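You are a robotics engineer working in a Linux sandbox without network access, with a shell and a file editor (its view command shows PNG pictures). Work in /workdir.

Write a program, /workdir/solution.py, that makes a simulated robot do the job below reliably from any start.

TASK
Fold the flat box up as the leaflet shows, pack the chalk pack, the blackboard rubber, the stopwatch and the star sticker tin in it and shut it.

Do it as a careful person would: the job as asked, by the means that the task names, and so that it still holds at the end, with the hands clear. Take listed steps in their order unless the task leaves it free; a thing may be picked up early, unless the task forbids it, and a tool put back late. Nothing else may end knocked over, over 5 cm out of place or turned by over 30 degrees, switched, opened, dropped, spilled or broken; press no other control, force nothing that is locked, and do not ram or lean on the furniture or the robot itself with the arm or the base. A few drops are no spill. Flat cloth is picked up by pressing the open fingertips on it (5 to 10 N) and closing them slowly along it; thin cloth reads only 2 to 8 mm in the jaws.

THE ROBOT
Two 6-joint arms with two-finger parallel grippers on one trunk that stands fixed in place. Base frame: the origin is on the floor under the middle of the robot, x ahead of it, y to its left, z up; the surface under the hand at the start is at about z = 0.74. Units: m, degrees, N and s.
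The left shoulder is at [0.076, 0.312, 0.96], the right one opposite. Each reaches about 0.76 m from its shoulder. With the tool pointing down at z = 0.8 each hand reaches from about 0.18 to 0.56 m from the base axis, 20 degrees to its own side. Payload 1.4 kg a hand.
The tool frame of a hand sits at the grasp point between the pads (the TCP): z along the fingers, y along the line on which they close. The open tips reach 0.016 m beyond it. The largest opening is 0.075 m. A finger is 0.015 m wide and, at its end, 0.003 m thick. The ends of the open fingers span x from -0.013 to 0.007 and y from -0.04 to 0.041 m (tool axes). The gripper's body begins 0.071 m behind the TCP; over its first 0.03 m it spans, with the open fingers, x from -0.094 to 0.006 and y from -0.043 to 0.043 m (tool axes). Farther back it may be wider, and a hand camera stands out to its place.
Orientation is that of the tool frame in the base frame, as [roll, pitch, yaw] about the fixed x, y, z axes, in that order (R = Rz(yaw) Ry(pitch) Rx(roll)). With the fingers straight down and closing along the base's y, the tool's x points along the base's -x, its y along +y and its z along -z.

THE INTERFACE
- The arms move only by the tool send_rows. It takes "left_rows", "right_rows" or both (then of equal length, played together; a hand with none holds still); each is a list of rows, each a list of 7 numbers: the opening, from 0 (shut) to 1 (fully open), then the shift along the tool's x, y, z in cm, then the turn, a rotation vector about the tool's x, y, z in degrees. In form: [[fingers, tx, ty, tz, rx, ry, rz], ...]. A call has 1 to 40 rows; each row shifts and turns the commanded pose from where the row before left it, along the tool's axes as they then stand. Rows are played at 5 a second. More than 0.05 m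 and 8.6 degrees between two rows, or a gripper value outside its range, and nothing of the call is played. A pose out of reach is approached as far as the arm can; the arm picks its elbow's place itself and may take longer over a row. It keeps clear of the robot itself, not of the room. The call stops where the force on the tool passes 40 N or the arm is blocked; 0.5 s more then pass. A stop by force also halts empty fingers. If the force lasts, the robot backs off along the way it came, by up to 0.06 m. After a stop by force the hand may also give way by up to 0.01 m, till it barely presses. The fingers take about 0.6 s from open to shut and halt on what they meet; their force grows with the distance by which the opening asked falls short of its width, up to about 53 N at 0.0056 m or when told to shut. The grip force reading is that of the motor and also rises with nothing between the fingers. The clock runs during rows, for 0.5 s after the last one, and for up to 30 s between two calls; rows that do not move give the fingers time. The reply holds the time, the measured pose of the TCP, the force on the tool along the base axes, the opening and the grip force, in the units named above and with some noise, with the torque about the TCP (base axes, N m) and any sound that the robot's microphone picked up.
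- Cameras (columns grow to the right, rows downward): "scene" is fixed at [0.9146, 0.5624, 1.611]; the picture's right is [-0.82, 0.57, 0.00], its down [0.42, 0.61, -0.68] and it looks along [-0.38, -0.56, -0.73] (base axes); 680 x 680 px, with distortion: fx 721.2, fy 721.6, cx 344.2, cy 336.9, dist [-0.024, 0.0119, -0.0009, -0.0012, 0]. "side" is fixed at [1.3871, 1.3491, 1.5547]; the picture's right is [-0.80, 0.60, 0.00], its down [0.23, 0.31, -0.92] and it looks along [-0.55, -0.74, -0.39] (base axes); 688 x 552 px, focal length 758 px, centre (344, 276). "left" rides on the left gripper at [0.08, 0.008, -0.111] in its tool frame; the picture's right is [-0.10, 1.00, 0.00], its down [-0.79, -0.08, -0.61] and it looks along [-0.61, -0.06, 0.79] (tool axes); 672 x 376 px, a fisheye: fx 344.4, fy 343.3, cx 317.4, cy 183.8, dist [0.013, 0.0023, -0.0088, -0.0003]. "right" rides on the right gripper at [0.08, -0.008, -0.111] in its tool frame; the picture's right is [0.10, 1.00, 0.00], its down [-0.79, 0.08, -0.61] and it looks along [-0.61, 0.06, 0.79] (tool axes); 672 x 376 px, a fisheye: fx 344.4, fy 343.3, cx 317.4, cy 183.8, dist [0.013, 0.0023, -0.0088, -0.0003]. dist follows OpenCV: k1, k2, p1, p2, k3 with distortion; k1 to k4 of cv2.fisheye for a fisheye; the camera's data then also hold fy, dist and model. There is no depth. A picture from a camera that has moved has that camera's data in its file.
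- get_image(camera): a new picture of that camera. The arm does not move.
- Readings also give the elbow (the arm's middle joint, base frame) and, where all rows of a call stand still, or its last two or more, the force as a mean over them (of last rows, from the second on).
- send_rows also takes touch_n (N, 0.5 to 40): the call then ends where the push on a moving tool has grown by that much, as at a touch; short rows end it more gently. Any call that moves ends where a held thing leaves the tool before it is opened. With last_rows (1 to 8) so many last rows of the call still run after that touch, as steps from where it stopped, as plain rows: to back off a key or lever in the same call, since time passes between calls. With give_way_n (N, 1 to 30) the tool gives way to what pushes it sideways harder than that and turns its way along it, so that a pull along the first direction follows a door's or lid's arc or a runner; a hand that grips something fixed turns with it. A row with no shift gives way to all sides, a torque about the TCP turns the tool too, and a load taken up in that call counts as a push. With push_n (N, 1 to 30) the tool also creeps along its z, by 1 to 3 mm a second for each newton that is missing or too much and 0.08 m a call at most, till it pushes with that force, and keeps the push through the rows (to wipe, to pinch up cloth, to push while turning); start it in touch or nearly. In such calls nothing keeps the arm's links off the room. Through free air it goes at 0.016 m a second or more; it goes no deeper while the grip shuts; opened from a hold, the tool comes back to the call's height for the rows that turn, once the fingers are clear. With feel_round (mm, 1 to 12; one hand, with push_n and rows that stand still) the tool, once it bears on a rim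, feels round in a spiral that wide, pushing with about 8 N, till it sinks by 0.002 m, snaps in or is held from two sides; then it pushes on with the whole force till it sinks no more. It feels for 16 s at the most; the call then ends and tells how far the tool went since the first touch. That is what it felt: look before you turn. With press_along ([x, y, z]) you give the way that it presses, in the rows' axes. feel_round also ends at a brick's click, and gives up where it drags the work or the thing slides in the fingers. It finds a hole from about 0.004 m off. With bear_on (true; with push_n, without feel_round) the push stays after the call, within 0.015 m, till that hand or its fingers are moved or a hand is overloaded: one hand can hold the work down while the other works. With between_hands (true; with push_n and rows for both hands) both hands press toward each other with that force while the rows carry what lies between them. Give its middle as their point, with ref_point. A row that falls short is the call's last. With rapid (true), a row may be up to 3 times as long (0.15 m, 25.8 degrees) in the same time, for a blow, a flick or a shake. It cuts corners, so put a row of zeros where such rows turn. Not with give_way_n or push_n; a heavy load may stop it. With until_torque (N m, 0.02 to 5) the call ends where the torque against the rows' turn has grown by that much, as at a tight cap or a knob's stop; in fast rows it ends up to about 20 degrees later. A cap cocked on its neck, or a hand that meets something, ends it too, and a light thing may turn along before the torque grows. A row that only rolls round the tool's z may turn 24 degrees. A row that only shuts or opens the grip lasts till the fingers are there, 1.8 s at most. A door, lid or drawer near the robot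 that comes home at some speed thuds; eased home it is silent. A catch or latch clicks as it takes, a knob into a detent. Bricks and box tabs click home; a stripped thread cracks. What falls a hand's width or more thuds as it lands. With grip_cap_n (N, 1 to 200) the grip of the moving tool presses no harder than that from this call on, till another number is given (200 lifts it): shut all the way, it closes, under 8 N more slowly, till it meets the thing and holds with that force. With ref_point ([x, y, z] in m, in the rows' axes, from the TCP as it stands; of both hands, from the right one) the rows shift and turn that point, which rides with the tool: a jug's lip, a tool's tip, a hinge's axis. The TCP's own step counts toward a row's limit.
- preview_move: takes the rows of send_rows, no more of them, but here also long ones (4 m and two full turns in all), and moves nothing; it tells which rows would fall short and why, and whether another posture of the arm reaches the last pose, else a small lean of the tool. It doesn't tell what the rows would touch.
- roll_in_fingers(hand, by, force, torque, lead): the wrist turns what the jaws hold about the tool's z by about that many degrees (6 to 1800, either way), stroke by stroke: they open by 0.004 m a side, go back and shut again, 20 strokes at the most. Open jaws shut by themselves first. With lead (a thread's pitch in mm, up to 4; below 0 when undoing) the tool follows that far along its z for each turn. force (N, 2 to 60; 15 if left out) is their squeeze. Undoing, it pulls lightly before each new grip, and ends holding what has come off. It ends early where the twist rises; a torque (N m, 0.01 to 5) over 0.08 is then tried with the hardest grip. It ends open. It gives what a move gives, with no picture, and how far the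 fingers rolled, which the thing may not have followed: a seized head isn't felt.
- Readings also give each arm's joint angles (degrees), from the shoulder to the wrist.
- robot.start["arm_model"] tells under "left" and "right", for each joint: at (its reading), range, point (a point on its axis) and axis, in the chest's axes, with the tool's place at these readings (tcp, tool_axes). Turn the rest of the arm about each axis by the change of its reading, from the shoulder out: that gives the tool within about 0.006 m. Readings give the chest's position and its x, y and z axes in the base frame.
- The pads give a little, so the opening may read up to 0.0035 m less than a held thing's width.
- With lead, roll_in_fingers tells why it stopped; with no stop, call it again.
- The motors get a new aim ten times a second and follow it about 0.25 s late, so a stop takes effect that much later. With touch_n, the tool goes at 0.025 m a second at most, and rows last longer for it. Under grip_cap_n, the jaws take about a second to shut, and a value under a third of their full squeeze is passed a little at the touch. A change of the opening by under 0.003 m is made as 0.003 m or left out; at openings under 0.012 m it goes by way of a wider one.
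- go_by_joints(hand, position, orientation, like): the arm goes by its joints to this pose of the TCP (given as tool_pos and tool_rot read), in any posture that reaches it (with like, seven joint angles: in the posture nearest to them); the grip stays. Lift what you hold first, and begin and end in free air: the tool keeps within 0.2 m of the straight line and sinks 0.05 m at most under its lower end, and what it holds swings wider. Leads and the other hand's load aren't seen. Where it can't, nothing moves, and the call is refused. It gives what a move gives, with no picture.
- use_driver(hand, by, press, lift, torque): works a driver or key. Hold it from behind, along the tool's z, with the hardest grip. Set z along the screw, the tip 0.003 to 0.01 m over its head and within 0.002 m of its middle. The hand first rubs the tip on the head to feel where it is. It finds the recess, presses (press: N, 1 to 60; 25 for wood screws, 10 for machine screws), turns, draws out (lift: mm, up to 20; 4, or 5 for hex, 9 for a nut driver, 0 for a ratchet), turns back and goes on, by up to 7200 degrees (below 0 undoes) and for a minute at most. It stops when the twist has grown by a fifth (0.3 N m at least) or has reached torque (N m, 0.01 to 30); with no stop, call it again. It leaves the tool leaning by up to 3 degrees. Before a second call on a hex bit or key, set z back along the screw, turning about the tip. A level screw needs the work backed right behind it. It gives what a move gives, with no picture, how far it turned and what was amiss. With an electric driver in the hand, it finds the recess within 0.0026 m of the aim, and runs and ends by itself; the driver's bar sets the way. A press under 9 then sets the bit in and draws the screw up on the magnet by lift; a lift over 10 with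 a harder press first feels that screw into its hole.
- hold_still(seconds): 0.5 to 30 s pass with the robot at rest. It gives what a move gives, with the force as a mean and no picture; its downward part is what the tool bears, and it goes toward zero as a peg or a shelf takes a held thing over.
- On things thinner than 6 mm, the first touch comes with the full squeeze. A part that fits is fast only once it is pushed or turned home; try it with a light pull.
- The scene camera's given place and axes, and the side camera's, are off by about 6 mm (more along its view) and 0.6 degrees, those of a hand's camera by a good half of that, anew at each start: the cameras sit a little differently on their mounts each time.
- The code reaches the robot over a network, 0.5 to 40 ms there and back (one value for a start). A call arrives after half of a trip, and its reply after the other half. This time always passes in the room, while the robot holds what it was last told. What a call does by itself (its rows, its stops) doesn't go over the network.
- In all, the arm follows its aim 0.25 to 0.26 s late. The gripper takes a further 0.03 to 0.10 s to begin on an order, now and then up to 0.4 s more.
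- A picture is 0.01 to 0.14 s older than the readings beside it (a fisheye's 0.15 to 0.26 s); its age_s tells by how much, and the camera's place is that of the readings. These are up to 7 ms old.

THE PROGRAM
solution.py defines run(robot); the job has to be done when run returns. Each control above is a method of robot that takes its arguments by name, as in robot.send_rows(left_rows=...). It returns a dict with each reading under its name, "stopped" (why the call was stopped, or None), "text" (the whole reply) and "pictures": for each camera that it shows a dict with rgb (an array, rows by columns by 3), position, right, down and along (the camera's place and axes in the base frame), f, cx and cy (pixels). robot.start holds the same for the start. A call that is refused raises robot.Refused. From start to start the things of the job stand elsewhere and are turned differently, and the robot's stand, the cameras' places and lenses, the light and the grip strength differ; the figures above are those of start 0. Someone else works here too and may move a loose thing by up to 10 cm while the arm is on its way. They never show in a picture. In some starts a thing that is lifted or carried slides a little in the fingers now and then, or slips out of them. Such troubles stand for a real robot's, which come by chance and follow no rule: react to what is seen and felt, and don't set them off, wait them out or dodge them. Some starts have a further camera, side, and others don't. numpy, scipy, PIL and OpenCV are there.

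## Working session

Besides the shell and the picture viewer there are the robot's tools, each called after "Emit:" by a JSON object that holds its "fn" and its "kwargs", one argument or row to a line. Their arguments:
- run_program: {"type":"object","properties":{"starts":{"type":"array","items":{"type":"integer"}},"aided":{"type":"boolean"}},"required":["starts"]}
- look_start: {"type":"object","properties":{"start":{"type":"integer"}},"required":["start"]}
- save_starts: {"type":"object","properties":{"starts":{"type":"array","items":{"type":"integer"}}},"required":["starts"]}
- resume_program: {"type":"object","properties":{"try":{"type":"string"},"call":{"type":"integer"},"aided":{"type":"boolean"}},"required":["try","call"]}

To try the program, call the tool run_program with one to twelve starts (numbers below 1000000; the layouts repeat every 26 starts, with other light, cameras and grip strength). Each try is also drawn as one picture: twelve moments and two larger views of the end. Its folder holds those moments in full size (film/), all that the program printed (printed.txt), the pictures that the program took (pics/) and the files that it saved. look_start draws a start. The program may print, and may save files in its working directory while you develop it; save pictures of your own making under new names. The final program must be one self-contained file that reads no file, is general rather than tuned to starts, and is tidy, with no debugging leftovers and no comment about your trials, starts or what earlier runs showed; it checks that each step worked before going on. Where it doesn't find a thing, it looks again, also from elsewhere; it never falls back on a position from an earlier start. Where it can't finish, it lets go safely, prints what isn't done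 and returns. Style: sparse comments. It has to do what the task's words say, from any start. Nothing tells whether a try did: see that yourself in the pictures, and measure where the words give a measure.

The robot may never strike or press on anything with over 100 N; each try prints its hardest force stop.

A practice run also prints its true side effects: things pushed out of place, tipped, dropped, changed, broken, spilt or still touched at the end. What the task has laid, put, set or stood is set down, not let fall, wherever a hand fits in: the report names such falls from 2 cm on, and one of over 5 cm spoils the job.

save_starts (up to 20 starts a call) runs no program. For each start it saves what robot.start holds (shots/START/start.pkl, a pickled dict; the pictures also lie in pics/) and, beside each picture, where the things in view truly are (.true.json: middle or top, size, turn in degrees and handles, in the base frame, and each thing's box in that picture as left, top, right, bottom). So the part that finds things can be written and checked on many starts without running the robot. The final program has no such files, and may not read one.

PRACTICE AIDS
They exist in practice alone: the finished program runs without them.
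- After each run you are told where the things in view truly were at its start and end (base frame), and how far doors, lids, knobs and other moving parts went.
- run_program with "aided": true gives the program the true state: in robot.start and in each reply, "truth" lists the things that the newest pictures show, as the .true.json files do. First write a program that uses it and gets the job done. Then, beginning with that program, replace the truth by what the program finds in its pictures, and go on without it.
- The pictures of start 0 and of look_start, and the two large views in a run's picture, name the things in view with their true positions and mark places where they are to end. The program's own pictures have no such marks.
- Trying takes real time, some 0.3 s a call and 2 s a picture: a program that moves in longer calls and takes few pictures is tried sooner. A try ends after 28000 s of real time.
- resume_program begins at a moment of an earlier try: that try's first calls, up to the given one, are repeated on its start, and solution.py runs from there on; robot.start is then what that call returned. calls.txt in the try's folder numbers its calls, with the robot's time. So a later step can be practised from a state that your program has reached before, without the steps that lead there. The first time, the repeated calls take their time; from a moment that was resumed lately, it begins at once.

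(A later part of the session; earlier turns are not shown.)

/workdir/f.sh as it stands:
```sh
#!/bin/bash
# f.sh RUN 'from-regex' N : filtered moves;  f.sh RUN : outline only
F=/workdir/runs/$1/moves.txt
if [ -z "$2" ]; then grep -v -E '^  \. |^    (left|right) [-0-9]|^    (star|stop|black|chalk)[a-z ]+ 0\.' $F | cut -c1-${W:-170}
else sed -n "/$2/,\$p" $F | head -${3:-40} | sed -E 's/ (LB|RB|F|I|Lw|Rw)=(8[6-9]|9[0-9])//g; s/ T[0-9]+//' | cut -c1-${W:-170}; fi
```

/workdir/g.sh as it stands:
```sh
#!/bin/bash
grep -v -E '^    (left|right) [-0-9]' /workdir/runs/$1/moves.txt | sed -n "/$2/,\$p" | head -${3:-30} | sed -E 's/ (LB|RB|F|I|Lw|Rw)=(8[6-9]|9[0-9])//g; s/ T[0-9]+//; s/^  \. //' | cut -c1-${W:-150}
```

```bash
cd /workdir && cat lid.py pack.py
```

```text
# ---------------------------------------------------------------- back wall and lid

BACK_PLACE = (0.388, -0.12, -124)
FLAP_PLACES = {'right wing': (0.37, -0.115, -128), 'tuck': (0.365, -0.1, -154), 'left wing': (0.362, -0.088, -82)}
LAST_PLACE = (0.355, -0.095, -113)
POISED, BENT, NEARLY_SHUT = 116, 130, 157  # angles of the lid from the table
WINGS_IN = {'back': (91, 0), 'left wing': (88, 0), 'right wing': (88, 0)}
SHUT = {**WINGS_IN, 'lid': (91, 0), 'tuck': (100, 0)}
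AJAR = {**WINGS_IN, 'lid': (72, 8), 'tuck': (100, 0)}
OPEN = {'back': (52, 15), 'lid': (32, 15), 'tuck': (100, 10), 'left wing': (72, 8), 'right wing': (72, 8)}


def swung(box, angle, share=0.77):
    """The box with its lid at this angle from the table; the back wall takes a share of the change till it is upright."""
    back = min(90, box.angles['back'] + (angle - swing(box)) * share)
    return box.folded({'back': back, 'lid': angle - back})


def clear(arm, paths, stages, skip=()):
    """How far each path keeps the hand, its pads apart, from the box as it stands at each of its aims."""
    balls = Sweep(arm, [aim for path in paths for aim in path]).balls[:, ABOVE_PADS].reshape(len(paths), len(stages), -1, 3)
    return np.min([(stage.distance(balls[:, i], skip) - RADII[ABOVE_PADS]).min(1) for i, stage in enumerate(stages)], 0)


def astride(box, first_lean, last_lean):
    """The right hand astride the lid's edge: one fingertip behind the lid, the other so far out and ahead of it."""
    def at(angle, out=52, ahead=30, force=(0, 0, 0)):
        lean, width = np.interp(angle, [60, 115], [first_lean, last_lean]), np.hypot(out, ahead) * MM
        R = box.R @ turn(Y, 12) @ turn(X, lean) @ attitude(180 + np.degrees(np.arctan2(out, ahead)))
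        down = -box.R @ rising(max(angle, 90 + lean), Y)[0] * 0.056
        return Aim(swung(box, angle).point((68, 298.5, 0), 'lid') + down, R, width, box.R @ force, TIP + (0.007, width / 2, 0))
    return at


def on_left_wing(box, flip, out, lean):
    """The left hand's shut fingertips on the outer face of the left wing."""
    def at(angle, wing, force=0):
        z = box.R @ unit(np.r_[np.tan(np.radians([out, lean])), -1])
        x = unit(np.cross(box.R @ X, z)) * flip
        tip = swung(box, angle).folded({'left wing': wing}).point((-117, 250, -2.5), 'left wing')
        return Aim(tip, np.column_stack([x, np.cross(z, x), z]), 0, box.R @ X * force)
    return at


class Lidder(Folder):
    def with_front_held(self, options, stages):
        return self.teamwork(options, lambda arm, worker, _: self.front_holder(arm, worker, stages))

    def raise_back(self):
        """Lift the box by its front to get a finger under a wing, and fold up the back wall with the lid."""
        box = self.box
        ups = [box.folded({'back': min(a, 90), 'lid': max(a - 90, 0)}) for a in np.linspace(min(swing(box) + 23, 50), 115, 9)]
        downs = [box.folded({'back': back, 'lid': 13}) for back in (90, 70, 50, 37)]

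        def plan(y, lean, trail):
            def at(stage, force=0):
                z = box.R @ attitude(0, lean, np.interp(swing(stage), [65, 115], [0, trail]))[:, 2]
                _, along, inward = stage.frame('lid')[0].T
                across = unit(np.cross(along, z))
                tip = stage.point((138, y, 0), 'lid') + 0.04 * (z - max(z @ inward, 0) * inward)
                return Aim(tip, np.column_stack([np.cross(across, z), across, z]), SPAN, force * across, TIP - Y * SPAN / 2)

            up = [at(ups[0])] + [at(stage, 3) for stage in ups]
            down = [at(stage, force) for stage, force in zip(downs, (1.5, 1, 0, 0))]
            return up[0].but(box.R @ X * 0.042), up, down + [backed(down[-1], 0.07)]

        options = []
        for y, lean, trail in product((210, 240), (48, 42), (0, 15, 30)):
            beside, up, down = parts = plan(y, lean, trail)
            gap = clear(self.right, [up[1:]], ups, ['right wing'])[0]
            options.append((self.right, [beside, *up[1::2], down[-1]], max(-gap, 0) + 4e-4 * (48 - lean) + 1e-4 * trail, parts))
        room, arm, (beside, up, down), grip = self.with_front_held(options, [ups[-2]])
        yield room
        self.approach({self.left: backed(grip, 0.05), arm: beside.but(0.05 * Z)})
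        take(self.left, grip)
        arm.move(beside)
        held = slack(self.left.aim)
        self.left.move(about(held, box.point((0, -86.5, 0)), box.R @ X, 8).but(0.03 * Z))
        arm.move(up[0])
        self.expect({'back': (40, 25), 'lid': (12, 10)})
        self.left.move(held, held.but(force=-12 * Z))
        arm.move(*up)
        self.bot.wait(8)
        arm.move(*down)
        let_go(self.left)

    def fold_flap(self, name):
        """Take a wing or the tuck flap by its faces and bend it well over, swinging the lid where that makes room."""
        box, now, out = self.box, self.box.angles[name], PANELS[name][1]
        arm = self.left if 'left' in name else self.right
        if name == 'tuck':
            spots, along, slants, swings = [(-20, 318), (20, 318)], X, range(30, 106, 15), (-20, 0, 20)
        else:
            spots, along, slants, swings = [(117 * out[0], y) for y in (225, 250)], Y, (40, 55, 70, 90), (0, 20, 40)
        grips = []
        for spot, slant, flip in product(spots, slants, (1, -1)):
            z = -heading(slant)[:2] @ [along, out]
            grips.append(((*spot, MID), np.column_stack([np.cross(flip * Z, z), flip * Z, z])))
        options = []
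        for top, change in product((136, 128, 119), swings):
            stages = [swung(box, swing(box) + change * t, 0.7).folded({name: now + (top - now) * t}) for t in np.linspace(0, 1, 6)]
            stages.append(box.folded({name: SET * top}))
            paths = [[stage.aim(*grip, name=name) for stage in stages] for grip in grips]
            for grip, path, gap in zip(grips, paths, clear(arm, paths, stages, [name])):
                cost = 5e-5 * abs(change) + 4e-4 * (136 - top) + 2 * max(-0.001 - gap, 0)
                ends = [backed(path[i], 0.035, width=0.05) for i in (0, -1)]
                options.append((arm, path[::2] + path[5:6] + ends, cost, (grip, top, change)))
        room, _, (grip, top, change), hold = self.with_front_held(options, [swung(box, swing(box) + max(swings))])
        yield room

        def at(angle, share):
            return swung(box, swing(box) + change * share, 0.7).folded({name: angle}).aim(*grip, name=name)

        first = at(now, 0).but(width=0.05)
        self.approach({arm: backed(first, 0.035), self.other(arm): backed(hold, 0.05)})
        take(self.other(arm), hold, 6)
        self.expect({name: (now, 20), 'back': (box.angles['back'], 8), 'lid': (box.angles['lid'], 6)})
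        take(arm, first)
        self.expect({name: (SET * top, 45), 'back': (box.angles['back'], 8), 'lid': (box.angles['lid'], 6)})
        arm.move(*[at(now + (top - now) * t, t) for t in np.linspace(0, 1, 16)])
        self.bot.wait(20)
        arm.move(*[at(top * (SET + (1 - SET) * t), t) for t in np.linspace(1, 0, 7)])
        let_go(arm, 40, 0.035)
        let_go(self.other(arm))

    def crease_tuck(self):
        """Push the flap down between the open fingers and pinch it flat on the lid, so that it will pass the front wall."""
        box, start, now = self.box, swing(self.box), self.box.angles['tuck']

        def plan(camera, x, top, slant):
            R = box.R @ turn(X, top - 90) @ attitude(camera, slant, 180)

            def at(angle, tuck, radius, behind=25):
                stage = swung(box, angle)
                _, along, inward = stage.frame('lid')[0].T
                c, s = heading(tuck)[:2] * radius * MM
                width = s + behind * MM
                tip = stage.point((x, 300, MID), 'lid') + c * along + s * inward
                return Aim(tip, R, width, at=TIP + np.sign(inward @ R[:, 1]) * Y * width / 2)

            down = [backed(at(start, now, 25), 0.03), at(start, now, 25), at(start + 1, now + 14, 25),
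                    at(start + 3, now + 20, 25, 9), at(top, max(now + 20, 108), 26, 7),
                    at(top, 128, 33, 6), at(top, 142, 41, 5), at(top, 158, 48, 4)]
            pinch = at(top, 180, 48, 0)
            away = [at(angle, 180, depth).but(width=0.07, at=TIP - np.sign(down[0].at[1]) * Y * 0.03)
                    for angle, depth in ((top - 8, 40), (start + 4, 20), (start + 4, -20))]
            return down, pinch, away

        options = []
        for camera, x, top, slant in product((0, 180), (-40, 0, 40), (62, 70, 78), (-15, 0, 15, 30)):
            down, pinch, away = parts = plan(camera, x, top, slant)
            options.append((self.right, down[::2] + [pinch] + away, 5e-4 * (top - 62) + 1e-4 * abs(slant), parts))
        room, arm, (down, pinch, away), hold = self.with_front_held(options, [swung(box, 85)])
        yield room
        self.approach({arm: down[0], self.left: backed(hold, 0.05)})
        take(self.left, hold, 6)
        self.expect({'tuck': (100, 30), 'back': (41, 12), 'lid': (18, 12)})
        for aim in down[1:]:
            arm.move(aim, step=0.008, persist=2)
        arm.move(*widths(pinch, 14, 7, 0, 0, 0), grip_cap_n=200, persist=2)
        self.bot.wait(15)
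        arm.move(*widths(pinch, 20, 40, 60), persist=2)
        arm.move(*away)
        let_go(self.left)

    def shut_lid(self):
        """Push the lid over with a fingertip while two others keep its wings in, and press it home."""
        box, left, right, start = self.box, self.left, self.right, swing(self.box)
        options = []
        for first_lean, last_lean in product((0, 12, 24), (0, 10)):
            push = astride(box, first_lean, last_lean)
            late = [push(POISED, 29, 34), push(NEARLY_SHUT, 29, 40), push(182, 52, 0, -20 * Z)]
            early = [push(start - 6).but(HOVER), push(start - 6), push(90), push(BENT)]
            room = min(margins(right, [late], self.around)[0], 0.02)
            options.append((right, early, 1e-4 * (first_lean + 2 * last_lean) - room, (push, late, room)))
        if start > BENT:
            push, _, room = min(options, key=lambda option: option[2])[3]
            yield room
            self.approach({right: push(start - 10, 52, 0).but(0.03 * Z)})
            return self.press_home(push)
        held_room, _, (push, late, room), stop = self.teamwork(options, lambda arm, worker, _: self.backstop(arm, worker))
        wings = [on_left_wing(box, *choice) for choice in product((1, -1), (15, 25), (0, 15, 30))]
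        paths = [[wing(POISED, 74).but(-0.035 * box.R @ X), wing(POISED, 92, 4), wing(NEARLY_SHUT, 92, 4)] for wing in wings]
        rooms = np.minimum(margins(left, paths, self.around, Sweep(right, late[:2])), 0.02)
        best = np.argmax(rooms - [1.5e-4 * lean_of(path[0]) for path in paths] + self.whims(len(paths)))
        yield min(held_room, room, rooms[best])
        self.approach({right: push(start - 6).but(HOVER), left: backed(stop, 0.04)})
        self.bot.move({left: [stop], right: [push(start - 6)]})
        self.expect(OPEN)
        try:
            self.bend_lid(push, start)
            self.go({left: paths[best][0]})
            self.swing_over(push, wings[best])
        except Again:
            self.draw_back(push)
            raise
        self.press_home(push)

    def backstop(self, arm, worker):
        """Where shut fingertips before the front wall keep the box from sliding while the lid comes over, and their room."""
        stops = [self.box.aim((x, -95, 22), attitude(camera, lean, toward))
                 for x, camera, lean, toward in product((0, 30), range(0, 360, 30), (25, 35, 45), (-100, -125, -150))]
        room = margins(arm, [[stop, backed(stop, 0.04)] for stop in stops], self.around, worker)
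        sweep = Sweep(arm, stops)
        room = np.min([room, sweep.gap_from(self.box, ABOVE_PADS) + 0.012]
                      + [sweep.gap_from(swung(self.box, a), skip=FRONT) - 0.004 for a in (110, 120, BENT)], 0)
        best = np.argmax(np.minimum(room, 0.02) - [1e-4 * lean_of(stop) for stop in stops])
        return stops[best], room[best]

    def lid_angle(self):
        """The lid's angle from the table, by the fingertip behind it."""
        _, y, z = self.box.local(self.right.tip(self.right.aim.at))
        return np.degrees(np.arctan2(z - 50, y - 88))

    def bend_lid(self, push, start):
        """Crease the lid while the box can't slide, so that it takes little force from then on."""
        self.right.busy = True
        self.right.move(*[push(a, force=a / 45 * rising(a, Y)[1]) for a in np.linspace(start, BENT, 8)], step=0.015)
        self.bot.wait(8)
        self.right.move(push(POISED))
        self.box = swung(self.box, POISED)
        self.left.move(backed(self.left.aim, 0.04))

    def swing_over(self, push, wing):
        left, right, inward = self.left, self.right, -self.box.R @ X
        self.bot.move({right: [push(POISED, 40, 32)], left: [wing(POISED, 74)]})
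        for a in range(POISED, 183, 7):
            ahead, force = np.interp(a, [POISED, NEARLY_SHUT], [32, 40]), 2 * rising(a, Y)[1] * (a > POISED) - 3.5 * X - Z
            self.bot.move({right: [push(a, 29, ahead, force)], left: [wing(min(a, self.lid_angle() + 7, NEARLY_SHUT), 95, 4.5)]}, persist=2)
            if self.lid_angle() > NEARLY_SHUT - 5:
                self.bot.move({right: [push(NEARLY_SHUT + 3, 40, 36, -3 * Z), push(NEARLY_SHUT + 5, 52, 0, -4 * Z)],
                               left: [slack(left.aim).but(0.03 * inward), slack(left.aim).but(0.06 * inward + 0.02 * Z)]}, persist=2)
                return
        raise Again('the lid jams')

    def draw_back(self, push):
        """Let the lid swing open against the fingertip."""
        self.left.move(slack(self.left.aim).but(self.box.R @ [-0.025, -0.01, 0.01]), persist=1)
        self.right.move(*[push(a) for a in np.linspace(min(self.lid_angle(), NEARLY_SHUT), 45, 8)], push(45).but(HOVER), persist=1)
        self.right.busy = False
        self.expect(OPEN)

    def press_home(self, push):
        self.expect(SHUT, AJAR, OPEN)
        for a, weight in ((166, 5), (171, 8), (176, 12), (182, 20)):
            self.right.move(push(a, 52, 0, -weight * Z), step=0.004, persist=1)
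        self.bot.wait(15)
        self.right.move(*lift_off(self.right))

    def lid_flaps(self):
        self.achieve('folding up the back wall', self.raise_back, lambda now: now['back'] + now['lid'] > 42, BACK_PLACE)
        for name, place in FLAP_PLACES.items():
            self.achieve(f'folding in the {name}', lambda: self.fold_flap(name), lambda now: now[name] > 63, place)
            if name == 'tuck':
                self.achieve('creasing the tuck', self.crease_tuck, lambda now: now['tuck'] > 97, place)

    def close(self):
        self.achieve('shutting the lid', self.shut_lid, lambda now: now['back'] + now['lid'] > 176.5, LAST_PLACE, 5)


# ---------------------------------------------------------------- the things to pack


def redness(view):
    """Near 0 for wood, card, the tray and all that is grey; green is below 0."""
< truncated lines 268-334 >
...FLAP_PLACES['left wing'], {name: 90 for name in LOCKED} | {'back': 40, 'lid': 5, 'left back ear': 90})]


def grasps(arm, thing, twists, play, obstacles):
    """For each lean, the grip across the thing that leaves most room, and that room."""
    cameras = [thing.yaw + twist + flip for twist in twists for flip in (0, 180)]
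    aims = [Aim(thing.origin + (12.5 + 0.08 * abs(lean)) * MM * Z, attitude(camera, lean, camera), (thing.size[1] + play) * MM, at=PAD)
            for lean in LEANS for camera in cameras]
    room = margins(arm, [[aim, aim.but(LIFT), backed(aim, STAND_OFF * (play > 10))] for aim in aims], obstacles).reshape(len(LEANS), -1)
    return [aims[i * len(cameras) + k] for i, k in enumerate(room.argmax(1))], room.max(1)


def rim_grips(tray):
    grips = []
    for side, along, flip, lean in product(range(4), range(-80, 81, 40), (90, -90), (-15, 0, 15, 30, 42)):
        spot = turn(Z, 90 * side) @ [tray.size[side % 2] / 2 - 2, along, TRAY_FLOOR / MM]
        camera = tray.yaw + 90 * side + flip
        grips.append(Aim(tray.point(spot), attitude(camera, lean, camera), 0.026, at=TIP + X * np.interp(lean, [-9, 9], [-0.007, 0.007])))
    return grips


class Packer(Lidder):
    def __init__(self, robot):
        super().__init__(robot)
        self.loose, self.packed, self.tray_home = {}, {}, None

    def floor_under(self, p):
        if (np.abs(self.box.local(p)[:2]) < [100, 85]).all():
            return TABLE + 0.003
        return TABLE + TRAY_FLOOR * (self.tray.distance(p * [1, 1, 0] + (TABLE + 0.006) * Z) == 0)

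    def spot(self, name, view, near, *radii):
        """The item as the view shows it, if it does; the nearer to where it is expected, the less is asked."""
        guess = ITEMS[name].at([*near.origin[:2], TABLE + TRAY_FLOOR], near.yaw)
        for radius in radii:
            thing, score = guess.found([view], radius)
            self.note(name, score)
            if score > min(0.38 + 0.7 * radius, 0.52) and self.table.support(thing.origin) > -0.03:
                yaw = crown_of(thing, view) if name == 'stopwatch' else thing.yaw
                return thing.at([*thing.origin[:2], self.floor_under(thing.origin)], yaw)
        return None

    def take_stock(self, wanted):
        """Find the tray and what is still to be packed; look from elsewhere till the wanted item is among it."""
        self.stand_aside(self.tray.outline())
        view = self.scene_view()
        self.tray = self.tray.found([view], 0.2, 40)[0]
        spotted = {name: self.spot(name, view, self.tray, 0.11, 0.3) for name in ITEMS if name not in self.packed}
        self.loose = {name: thing for name, thing in spotted.items() if thing and (name != wanted or self.goes[name] % 4 < 3)}
        for attempt in range(6 * bool(wanted)):
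            if wanted in self.loose:
                return
            arm, near = self.arms[attempt % 2], (self.tray, self.box)[attempt // 2 % 2]
            with suppress(Again):
                for aim in self.viewpoints(arm, self.tray.at(near.origin, near.yaw).outline())[:1]:
                    self.go({arm: aim})
                    thing = self.spot(wanted, self.hand_view(arm), near, 0.11, 0.22)
                    self.loose.update({wanted: thing} if thing else {})
        if wanted and wanted not in self.loose:
            self.goes[wanted] = 0
            raise Again(f'the {wanted} is not to be seen')

    def slot(self, name):
        return ITEMS[name].at(self.box.point((*SLOTS[name], 3)), self.box.yaw)

    def puts(self, arm, name):
        twists = range(0, 180, 20) if ITEMS[name].is_round else [0]
        return grasps(arm, self.slot(name), twists, 7, [Grown(thing, -0.008) for thing in [self.box, *self.packed.values()]])

    def picks(self, arm, name, loose):
        twists = range(-40, 41, 20) if name == 'stopwatch' else range(0, 180, 20) if ITEMS[name].is_round else [0]
        others = [thing for other, thing in {**loose, **self.packed}.items() if other != name]
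        return grasps(arm, loose[name], twists, 20, [self.table] + [Grown(thing, -0.008) for thing in [self.box, *others]])

    def transfer(self, name, loose, puts):
        """The best way to take the item to its slot: its room, the arm, the grip and the put."""
        options = []
        for arm, (ends, end_room) in puts.items():
            starts, room = self.picks(arm, name, loose)
            room = np.min([room, end_room, np.interp(LEANS, [28, 36, 44], [1, 0.004, 0])], 0)
            i = np.argmax(np.minimum(room, 0.02) - 2e-4 * np.abs(LEANS))
            options.append((room[i], arm, starts[i], ends[i]))
        return max(options, key=lambda option: option[0])

    def tray_path(self, goal):
        """The best way to slide the tray to the goal by its rim: its room, the arm and the path."""
        stages = [between(self.tray, goal, t) for t in np.linspace(0, 1, 5)]
        grips, options = rim_grips(self.tray), []
        for arm in self.arms:
            ends = np.array([[inverse(arm.side, aim.tcp, aim.R)[1] for aim in (grip, carried(grip, self.tray, goal))] for grip in grips])
            own = [grips[i] for i in np.argsort(-ends.min(1))[:30]]
            paths = [[carried(grip, self.tray, stage) for stage in stages] for grip in own]
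            room = margins(arm, [path + [path[0].but(0.04 * Z), path[-1].but(0.04 * Z)] for path in paths], [self.box, self.table])
            room = np.min([room] + [Sweep(arm, own).gap_from(thing) + 0.006 for thing in self.loose.values()], 0)
            i = np.argmax(np.minimum(room, 0.02) - [2e-4 * lean_of(grip) for grip in own])
            options.append((room[i], arm, paths[i]))
        return max(options, key=lambda option: option[0])

    def tray_fits(self, goal, gap=0.025):
        stages = [between(self.tray, goal, t) for t in (0, 0.25, 0.5, 0.75, 1)]
        gaps = [tray_gap(stage, edge_points(self.box)) for stage in stages]
        return (self.table.support(goal.origin) > 0.075 and self.table.distance(goal.outline()).min() > 0.01
                and goal.outline()[:, 0].min() > 0.18 and gaps[-1] > gap and min(gaps) > min(gaps[0] - 0.004, 0.6 * gap))

    def tray_goals(self, near):
        """Places for the tray ever farther from a given one, each with a measure of how far."""
        for effort in np.linspace(0, 1.7, 3000) ** (1 / 3):
            x, y, turned = unit(self.chance.normal(size=3)) * effort * [0.25, 0.25, 110]
            yield effort, near.at(near.origin + [x, y, 0], near.yaw + turned)

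    def handier_tray(self, wanted):
        """A place for the tray from which the wanted item, and as many others as may be, can be packed."""
        names = sorted(self.loose, key=lambda name: name != wanted)
        puts = {name: {arm: self.puts(arm, name) for arm in self.arms} for name in names}
        puts = {name: {arm: put for arm, put in own.items() if put[1].max() > 0} for name, own in puts.items()}
        best, tried = (-np.inf, None), 0
        for effort, goal in self.tray_goals(self.tray):
            loose = {name: riding(thing, self.tray, goal) for name, thing in self.loose.items()}
            if best[0] > 0.014 * len(names) - 0.01 * effort or tried > 120:
                break
            if min(max(reach_to(arm, thing) for thing in loose.values()) for arm in self.arms) < 0.59 and self.tray_fits(goal):
                tried += 1
                rooms = np.array([self.transfer(name, loose, puts[name])[0] if puts[name] else -1 for name in names])
                score = np.clip(rooms, -0.004, 0.014).sum() + 3 * min(rooms[0] - 0.006, 0) - 0.01 * effort
                if score > best[0]:
                    best = max(best, (score + 3 * min(self.tray_path(goal)[0] - 0.008, 0), goal if effort else None), key=lambda b: b[0])
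        return best[1]

    def tray_aside(self):
        """A place for the tray, if it stands where the box is to be folded."""
        needed = np.concatenate([edge_points(box) for box in working_places(self.box)])
        if tray_gap(self.tray, needed) < 0.012:
            goals = ((effort, goal) for effort, goal in self.tray_goals(self.tray) if tray_gap(goal, needed) > 0.035 and self.tray_fits(goal))
            handy = sorted(islice(goals, 150), key=lambda option: option[0] + 12 * max(reach_to(self.left, option[1]) - 0.5, 0))
            return max((goal for _, goal in handy[:25]), key=lambda goal: min(self.tray_path(goal)[0], 0.01), default=None)

    def tray_back(self):
        """The next place for the tray on its way home, unless it is there."""
        def astray(tray):
            return np.hypot(np.linalg.norm(tray.origin - self.tray_home.origin), 0.002 * wrap(tray.yaw - self.tray_home.yaw))

        if astray(self.tray) < 0.026:
            self.tray_home = None
            return None
        return next((goal for _, goal in self.tray_goals(self.tray_home) if astray(goal) < 0.8 * astray(self.tray)
                     and self.tray_fits(goal, 0.006) and self.tray_path(goal)[0] > 0.002), None)

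    def slide_tray(self, goal):
        room, arm, path = self.tray_path(goal)
        self.note('tray', room, *(goal.origin - self.tray.origin)[:2], (goal.yaw - self.tray.yaw) / 1000)
        self.go({arm: path[0].but(0.04 * Z)}, *self.loose.values())
        before, self.tray = self.tray, self.tray.found([self.scene_view(), self.hand_view(arm)], 0.12, 40 if self.tray_home else 90)[0]
        if np.linalg.norm(before.outline() - self.tray.outline(), axis=1).max() > 0.012 or room < -0.008:
            raise Again('the tray is not to be had this way')
        self.tray_home = self.tray_home or self.tray
        grip = carried(path[0], before, self.tray).but(force=-3 * Z)
        arm.move(slack(grip).but(0.02 * Z))
        take(arm, grip)
        path = [carried(grip.but(width=0), self.tray, between(self.tray, goal, t)) for t in np.linspace(0, 1, 9)]
        self.tray = goal
        arm.follow(*path, path[-1], path[-1], step=0.012, degrees=4, most=6)
        arm.relax()
        arm.aim = arm.aim.but(p=arm.tip(arm.aim.at))
        let_go(arm, 24, 0.05)

    def holds(self, arm, name):
        return arm.width > 0.7 * ITEMS[name].size[1] * MM

    def pick_up(self, arm, name, pick):
        """Check with the hand's camera that the item is still there, and close gently on it."""
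        before, thing = self.loose[name], self.spot(name, self.hand_view(arm), self.loose[name], 0.03)
        turned = 0 if before.is_round or not thing else wrap(thing.yaw - before.yaw, 180)
        if not thing or np.linalg.norm(thing.origin - before.origin) > 0.025 or abs(turned) > 15:
            raise Again(f'the {name} has moved')
        pick = carried(pick, before, thing.at(thing.origin, before.yaw + turned))
        arm.move(backed(pick, 0.045))
        arm.move(pick, pick, step=0.012)
        arm.settle()
        pick = pick.but(width=0)
        arm.move(*[pick] * 8, grip_cap_n=12)
        if not self.holds(arm, name):
            raise Again('the fingers are empty')
        arm.load = (thing.outline() - pick.tcp) @ pick.R
        return pick

    def carry_low(self, arm, goal, others):
        """Keep the load just clear of the walls and over the table, in case it slips."""
        start, line = arm.aim, joint_line(arm, arm.aim, goal)
        shares, aside = np.linspace(0, 1, len(line)), unit(np.cross(goal.p - start.p, Z))
        other = Sweep(self.other(arm), [self.other(arm).aim])
        for up, out, late in product((0, 0.025, 0.06, 0.1), (0, 0.03, -0.03, 0.07, -0.07, 0.11, -0.11), (1, 2, 0.6)):
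            path = [goal.but(p=start.p + (goal.p - start.p) * t + (up * Z + out * aside) * np.sin(np.pi * t ** late), R=aim.R)
                    for t, aim in zip(shares, line)]
            room = margins(arm, [[aim] for aim in path], [self.box, *self.around, *others], other)
            if room.min() > min(0.012, room[0] - 0.003, room[-1] - 0.003):
                return arm.move(*path, step=0.03)
        self.go({arm: goal}, *others)

    def set_down(self, arm, put):
        held = put.but(width=0)
        arm.move(held.but(0.015 * Z), step=0.015)
        arm.move(held, held.but(force=-2 * Z), step=0.006)
        width = arm.width / MM
        arm.load = arm.load[:0]
        arm.move(*widths(held, width - 2, width + 4, *[width + 9] * 3), put.but(0.025 * Z, width=(width + 9) * MM), step=0.012)
        arm.move(arm.aim.but(p=put.p + LIFT), grip_cap_n=200)
        return width

    def pack_item(self, name):
        puts = {arm: self.puts(arm, name) for arm in self.arms}
        yield np.sort(puts[self.left if self.tray.origin[1] > -0.1 else self.right][1])[-3]
        self.take_stock(name)
        room, arm, pick, put = self.transfer(name, self.loose, puts)
        if room < 0.005 and self.floor_under(self.loose[name].origin) == TABLE + TRAY_FLOOR and self.goes['tray'] < 4:
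            self.goes['tray'] += 1
            goal = self.handier_tray(name)
            if goal:
                return self.slide_tray(goal)
        self.goes[name] += 1
        if room < -0.008:
            raise Again(f'no room to take the {name}')
        self.note(name, room, lean_of(pick) / 1000)
        others = [self.loose[other] for other in self.loose if other != name]
        self.go({arm: backed(pick, STAND_OFF), self.other(arm): parking(self.other(arm))[0]}, *self.loose.values())
        pick = self.pick_up(arm, name, pick)
        try:
            arm.move(pick.but(0.02 * Z), pick.but(LIFT), step=0.012)
            self.carry_low(arm, put.but(LIFT, width=0), others)
            self.confirm({arm: arm.aim}, *others)
            if self.set_down(arm, put) > 0.7 * ITEMS[name].size[1]:
                self.packed[name] = self.slot(name)
        except Again:
            if len(arm.load) and self.holds(arm, name):
                arm.move(arm.aim.but(p=[*arm.aim.p[:2], max(arm.aim.p[2], pick.p[2] + LIFT[2])]), persist=1)
                self.carry_low(arm, pick.but(LIFT), others)
                self.set_down(arm, pick)
            raise
        finally:
            arm.load = arm.load[:0]

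    def shift_tray(self, next_place):
        for _ in range(6):
            try:
                self.take_stock(None)
                goal = next_place()
                if not goal:
                    return
                self.slide_tray(goal)
            except Again as reason:
                self.note(reason)
                self.free_hands()

    def prepare(self):
        self.survey()
        self.shift_tray(self.tray_aside)

    def pack(self):
        for name in ITEMS:
            self.achieve(f'packing the {name}', lambda: self.pack_item(name), lambda _: name in self.packed, LAST_PLACE, 10)
        self.kept_free = self.tray_home and Grown(self.tray_home, 0.012)

    def withdraw(self):
        with suppress(GiveUp, Again):
            self.free_hands()
            if self.tray_home:
                self.shift_tray(self.tray_back)
        with suppress(Again):
            self.go({arm: parking(arm)[0] for arm in self.arms})
```

```bash
cd /workdir && W=190 ./f.sh 092_start61 | sed -n '/folding in the left wing/,/packing the stopwatch/p' | head -40; echo; W=170 ./g.sh 092_start58 'folding in the left front ear' 32; sed -n 1,70p pack.py
```

```text
folding in the left wing at (364,-98,209)
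  look v3 s0.85 (372,-114,-91) #733 t1099 d(-8,12)+1 LF=94/90
  look v3 s0.78 (355,-107,-81) #752 t1114 d(-5,12)+1 LF=94/90
  look v3 s0.76 (358,-97,-84) #767 t1131 d(-4,12)+1
    the box has moved
  look v3 s0.75 (357,-96,-85) #780 t1141 d(-5,12)+2
  look v3 s0.78 (355,-107,-81) #801 t1166 d(-5,12)+1 LF=95/90
  look v3 s0.78 (359,-97,-84) #816 t1184 d(-5,11)+1
    the box has moved
  look v3 s0.74 (359,-93,-84) #829 t1193 d(-5,12)+1
  look v3 s0.79 (383,-79,-76) #850 t1219 d(-3,12)+1 LF=95/90
  look v3 s0.78 (381,-78,-76) #865 t1237 d(-2,13)+1 LF=95/90
  look v4 s0.76 (384,-76,-75) #900 t1300 d(-2,12)+1 B=35/34 lid=4/5 Lw=70/70
packing the star sticker tin at (384,-76,285)
  look v3 s0.84 (355,-96,-112) #919 t1322 d(-9,8)+1 LF=95/90
    tray 16 -123 31 20
  look v2 s0.78 (355,-96,-112) #952 t1350 d(-9,8)+1 LF=95/90
    star sticker tin 17 28
  look v3 s0.81 (355,-95,-112) #988 t1382 d(-9,8)+1
packing the stopwatch at (355,-95,248)

folding in the left front ear at (383,-122,210)
#436 d(1,-5)+1 |l (-66,-176,202) F(0,-1,-3) w0
#438 d(1,-5)+1 |r (66,240,77) F(3,-3,1) w0
#440 d(1,-5)+1 |l (-130,-115,90) F(-1,1,0) w68
#444 d(1,-5)+1 |r (67,239,3) F(-3,1,6) w0
#446 d(1,-5)+1 |r (68,238,2) F(-4,1,11) w0
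#448 d(1,-5)+1 |l (-129,-114,36) F(-3,4,0) w68 |r (68,238,2) F(-4,1,9) w0
#450 d(1,-5)+1 |l (-129,-115,34) F(0,-2,3) w2 |r (68,238,2) F(-3,1,8) w0
#452 d(1,-5)+1 LF=110 |l (-59,-68,30) F(-2,8,-1) w2 |r (68,238,2) F(-2,2,10) w0
#454 d(1,-5)+1 |l (-61,-102,31) F(2,-4,0) w2 |r (68,238,2) F(-2,0,9) w0
#456 d(1,-5)+1 LF=55 |l (-59,-102,84) F(0,-1,-1) w30 |r (68,238,2) F(-3,2,10) w0
#458 d(1,-5)+1 LF=55 |r (67,239,72) F(4,-2,-1) w0
  look v3 s0.85 (384,-124,-151) #463 t591 d(1,-6)+2 LF=51/55
#465 d(1,-6)+1 |l (72,-155,203) F(0,7,2) w30
#467 d(1,-6)+1 LF=55 |l (-59,-175,72) F(-1,2,1) w0
#469 d(1,-6)+1 LF=55 |r (-66,-111,87) F(9,1,0) w68
#473 d(2,-5)+1 LF=55 |l (-63,-167,3) F(1,-1,10) w0
#475 d(1,-6)+1 LF=55 |l (-62,-169,3) F(-1,3,5) w0
#477 d(1,-6)+1 LF=55 |l (-62,-170,3) F(-1,3,5) w0 |r (-65,-112,32) F(-1,0,2) w68
#479 d(3,-6)+1 |l (-62,-170,3) F(-1,2,6) w0 |r (-65,-113,29) F(-2,0,1) w2
#481 d(3,-6)+1 LF=140 |l (-62,-170,3) F(-1,2,7) w0 |r (-71,-51,30) F(-3,0,0) w2
#482 d(3,-6)+1 LF=140 |l (-62,-170,3) F(0,2,8) w0 |r (-71,-51,29) F(-1,0,0) w2
#484 d(3,-6)+1 |l (-62,-170,3) F(0,1,7) w0 |r (-56,-90,29) F(0,1,0) w2
#486 d(3,-6)+1 |l (-63,-169,3) F(0,2,7) w0 |r (-55,-90,85) F(-6,-1,-1) w30
#488 d(3,-6)+1 |l (-64,-166,77) F(-1,1,-2) w0
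  look v3 s0.83 (383,-124,-151) #493 t660 d(2,-5)+1 LF=82/83
folding in the right back ear at (383,-124,209)
#495 d(2,-5)+1 |r (112,110,88) F(-1,1,1) w68
#497 d(2,-5)+1 |l (-64,-167,78) F(2,-5,-1) w0
#501 d(2,-5)+1 |l (-63,-167,2) F(0,-1,7) w0
#503 d(2,-5)+1 |l (-63,-167,2) F(-2,3,12) w0
#505 d(2,-5)+1 |l (-63,-168,2) F(-2,3,11) w0 |r (115,111,32) F(2,-1,2) w68


# ---------------------------------------------------------------- the things to pack


def redness(view):
    """Near 0 for wood, card, the tray and all that is grey; green is below 0."""
    tint = view.soft @ [1, -2, 1] / (view.soft.sum(-1) + 15)
    return tint - np.median(tint)


def solid(mask):
    return 2.0 * ndimage.binary_fill_holes(cv2.morphologyEx(mask.astype(np.uint8), cv2.MORPH_CLOSE, np.ones((5, 5))))


def shows_red(view):
    return solid(redness(view) > 0.14)


def shows_green(view):
    return solid(redness(view) < -0.1)


def shows_white(view):
    least = view.soft.min(-1)
    bright = least > 1.5 * np.median(least[view.warm | is_blue(view.soft)])
    return solid(bright & (least > 0.68 * cv2.dilate(least, np.ones((13, 13)))))


def shows_tan(view):
    """Wood that is brighter than the tray, the table or the shadows beside it. Grey tells nothing."""
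    tan, red = view.warm & (np.abs(redness(view)) < 0.12), np.log(view.soft[..., 0] + 10)
    known = 1.0 * (tan | is_blue(view.soft))
    usual = cv2.GaussianBlur(red * known, (0, 0), 14) / (cv2.GaussianBlur(known, (0, 0), 14) + 1e-6)
    return np.where(known, tan * np.clip(1 + (red - usual) / 0.07, 0, 2), 1)


ITEMS = {
    'star sticker tin': Thing((50, 50, 19), shows_red, is_round=True),
    'stopwatch': Thing((50, 50, 18), shows_white, is_round=True, patch=(0.92, 18)),
    'blackboard rubber': Thing((90, 42, 21), shows_tan, patch=(1, 15)),
    'chalk pack': Thing((88, 48, 20), shows_green),
}
SLOTS = dict(zip(ITEMS, [(55, 35), (54, -27), (-37, 36), (-37, -28)]))
TRAY_FLOOR = 0.004
LEANS = np.array([-20, -10, 0, 10, 19, 28, 36, 44])
LIFT, STAND_OFF = 0.066 * Z, 0.068
PAD = np.array([-0.003, 0, 0.0075])


def crown_of(watch, view):
    """The stopwatch's hand points at its crown, which the fingers have to spare."""
    angles = np.arange(0, 360, 6)
    points = watch.origin + 0.018 * Z + np.array([heading(a) for a in angles])[:, None] * np.arange(7, 19)[:, None] * MM
    return angles[np.nan_to_num(sample(view.rgb[..., 1], view.project(points)).mean(1), nan=255).argmin()]


def riding(thing, old, new):
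    turned = new.yaw - old.yaw
    return thing.at(new.origin + turn(Z, turned) @ (thing.origin - old.origin), thing.yaw + turned)


def reach_to(arm, thing):
    return np.hypot(*(thing.origin - [0.06, 0.3 * arm.side, 0])[:2])


def working_places(blank):
    """The box as it will stand while it is folded."""
    def at(place, folds):
        return blank.at((*place[:2], TABLE), place[2]).folded(folds)
```

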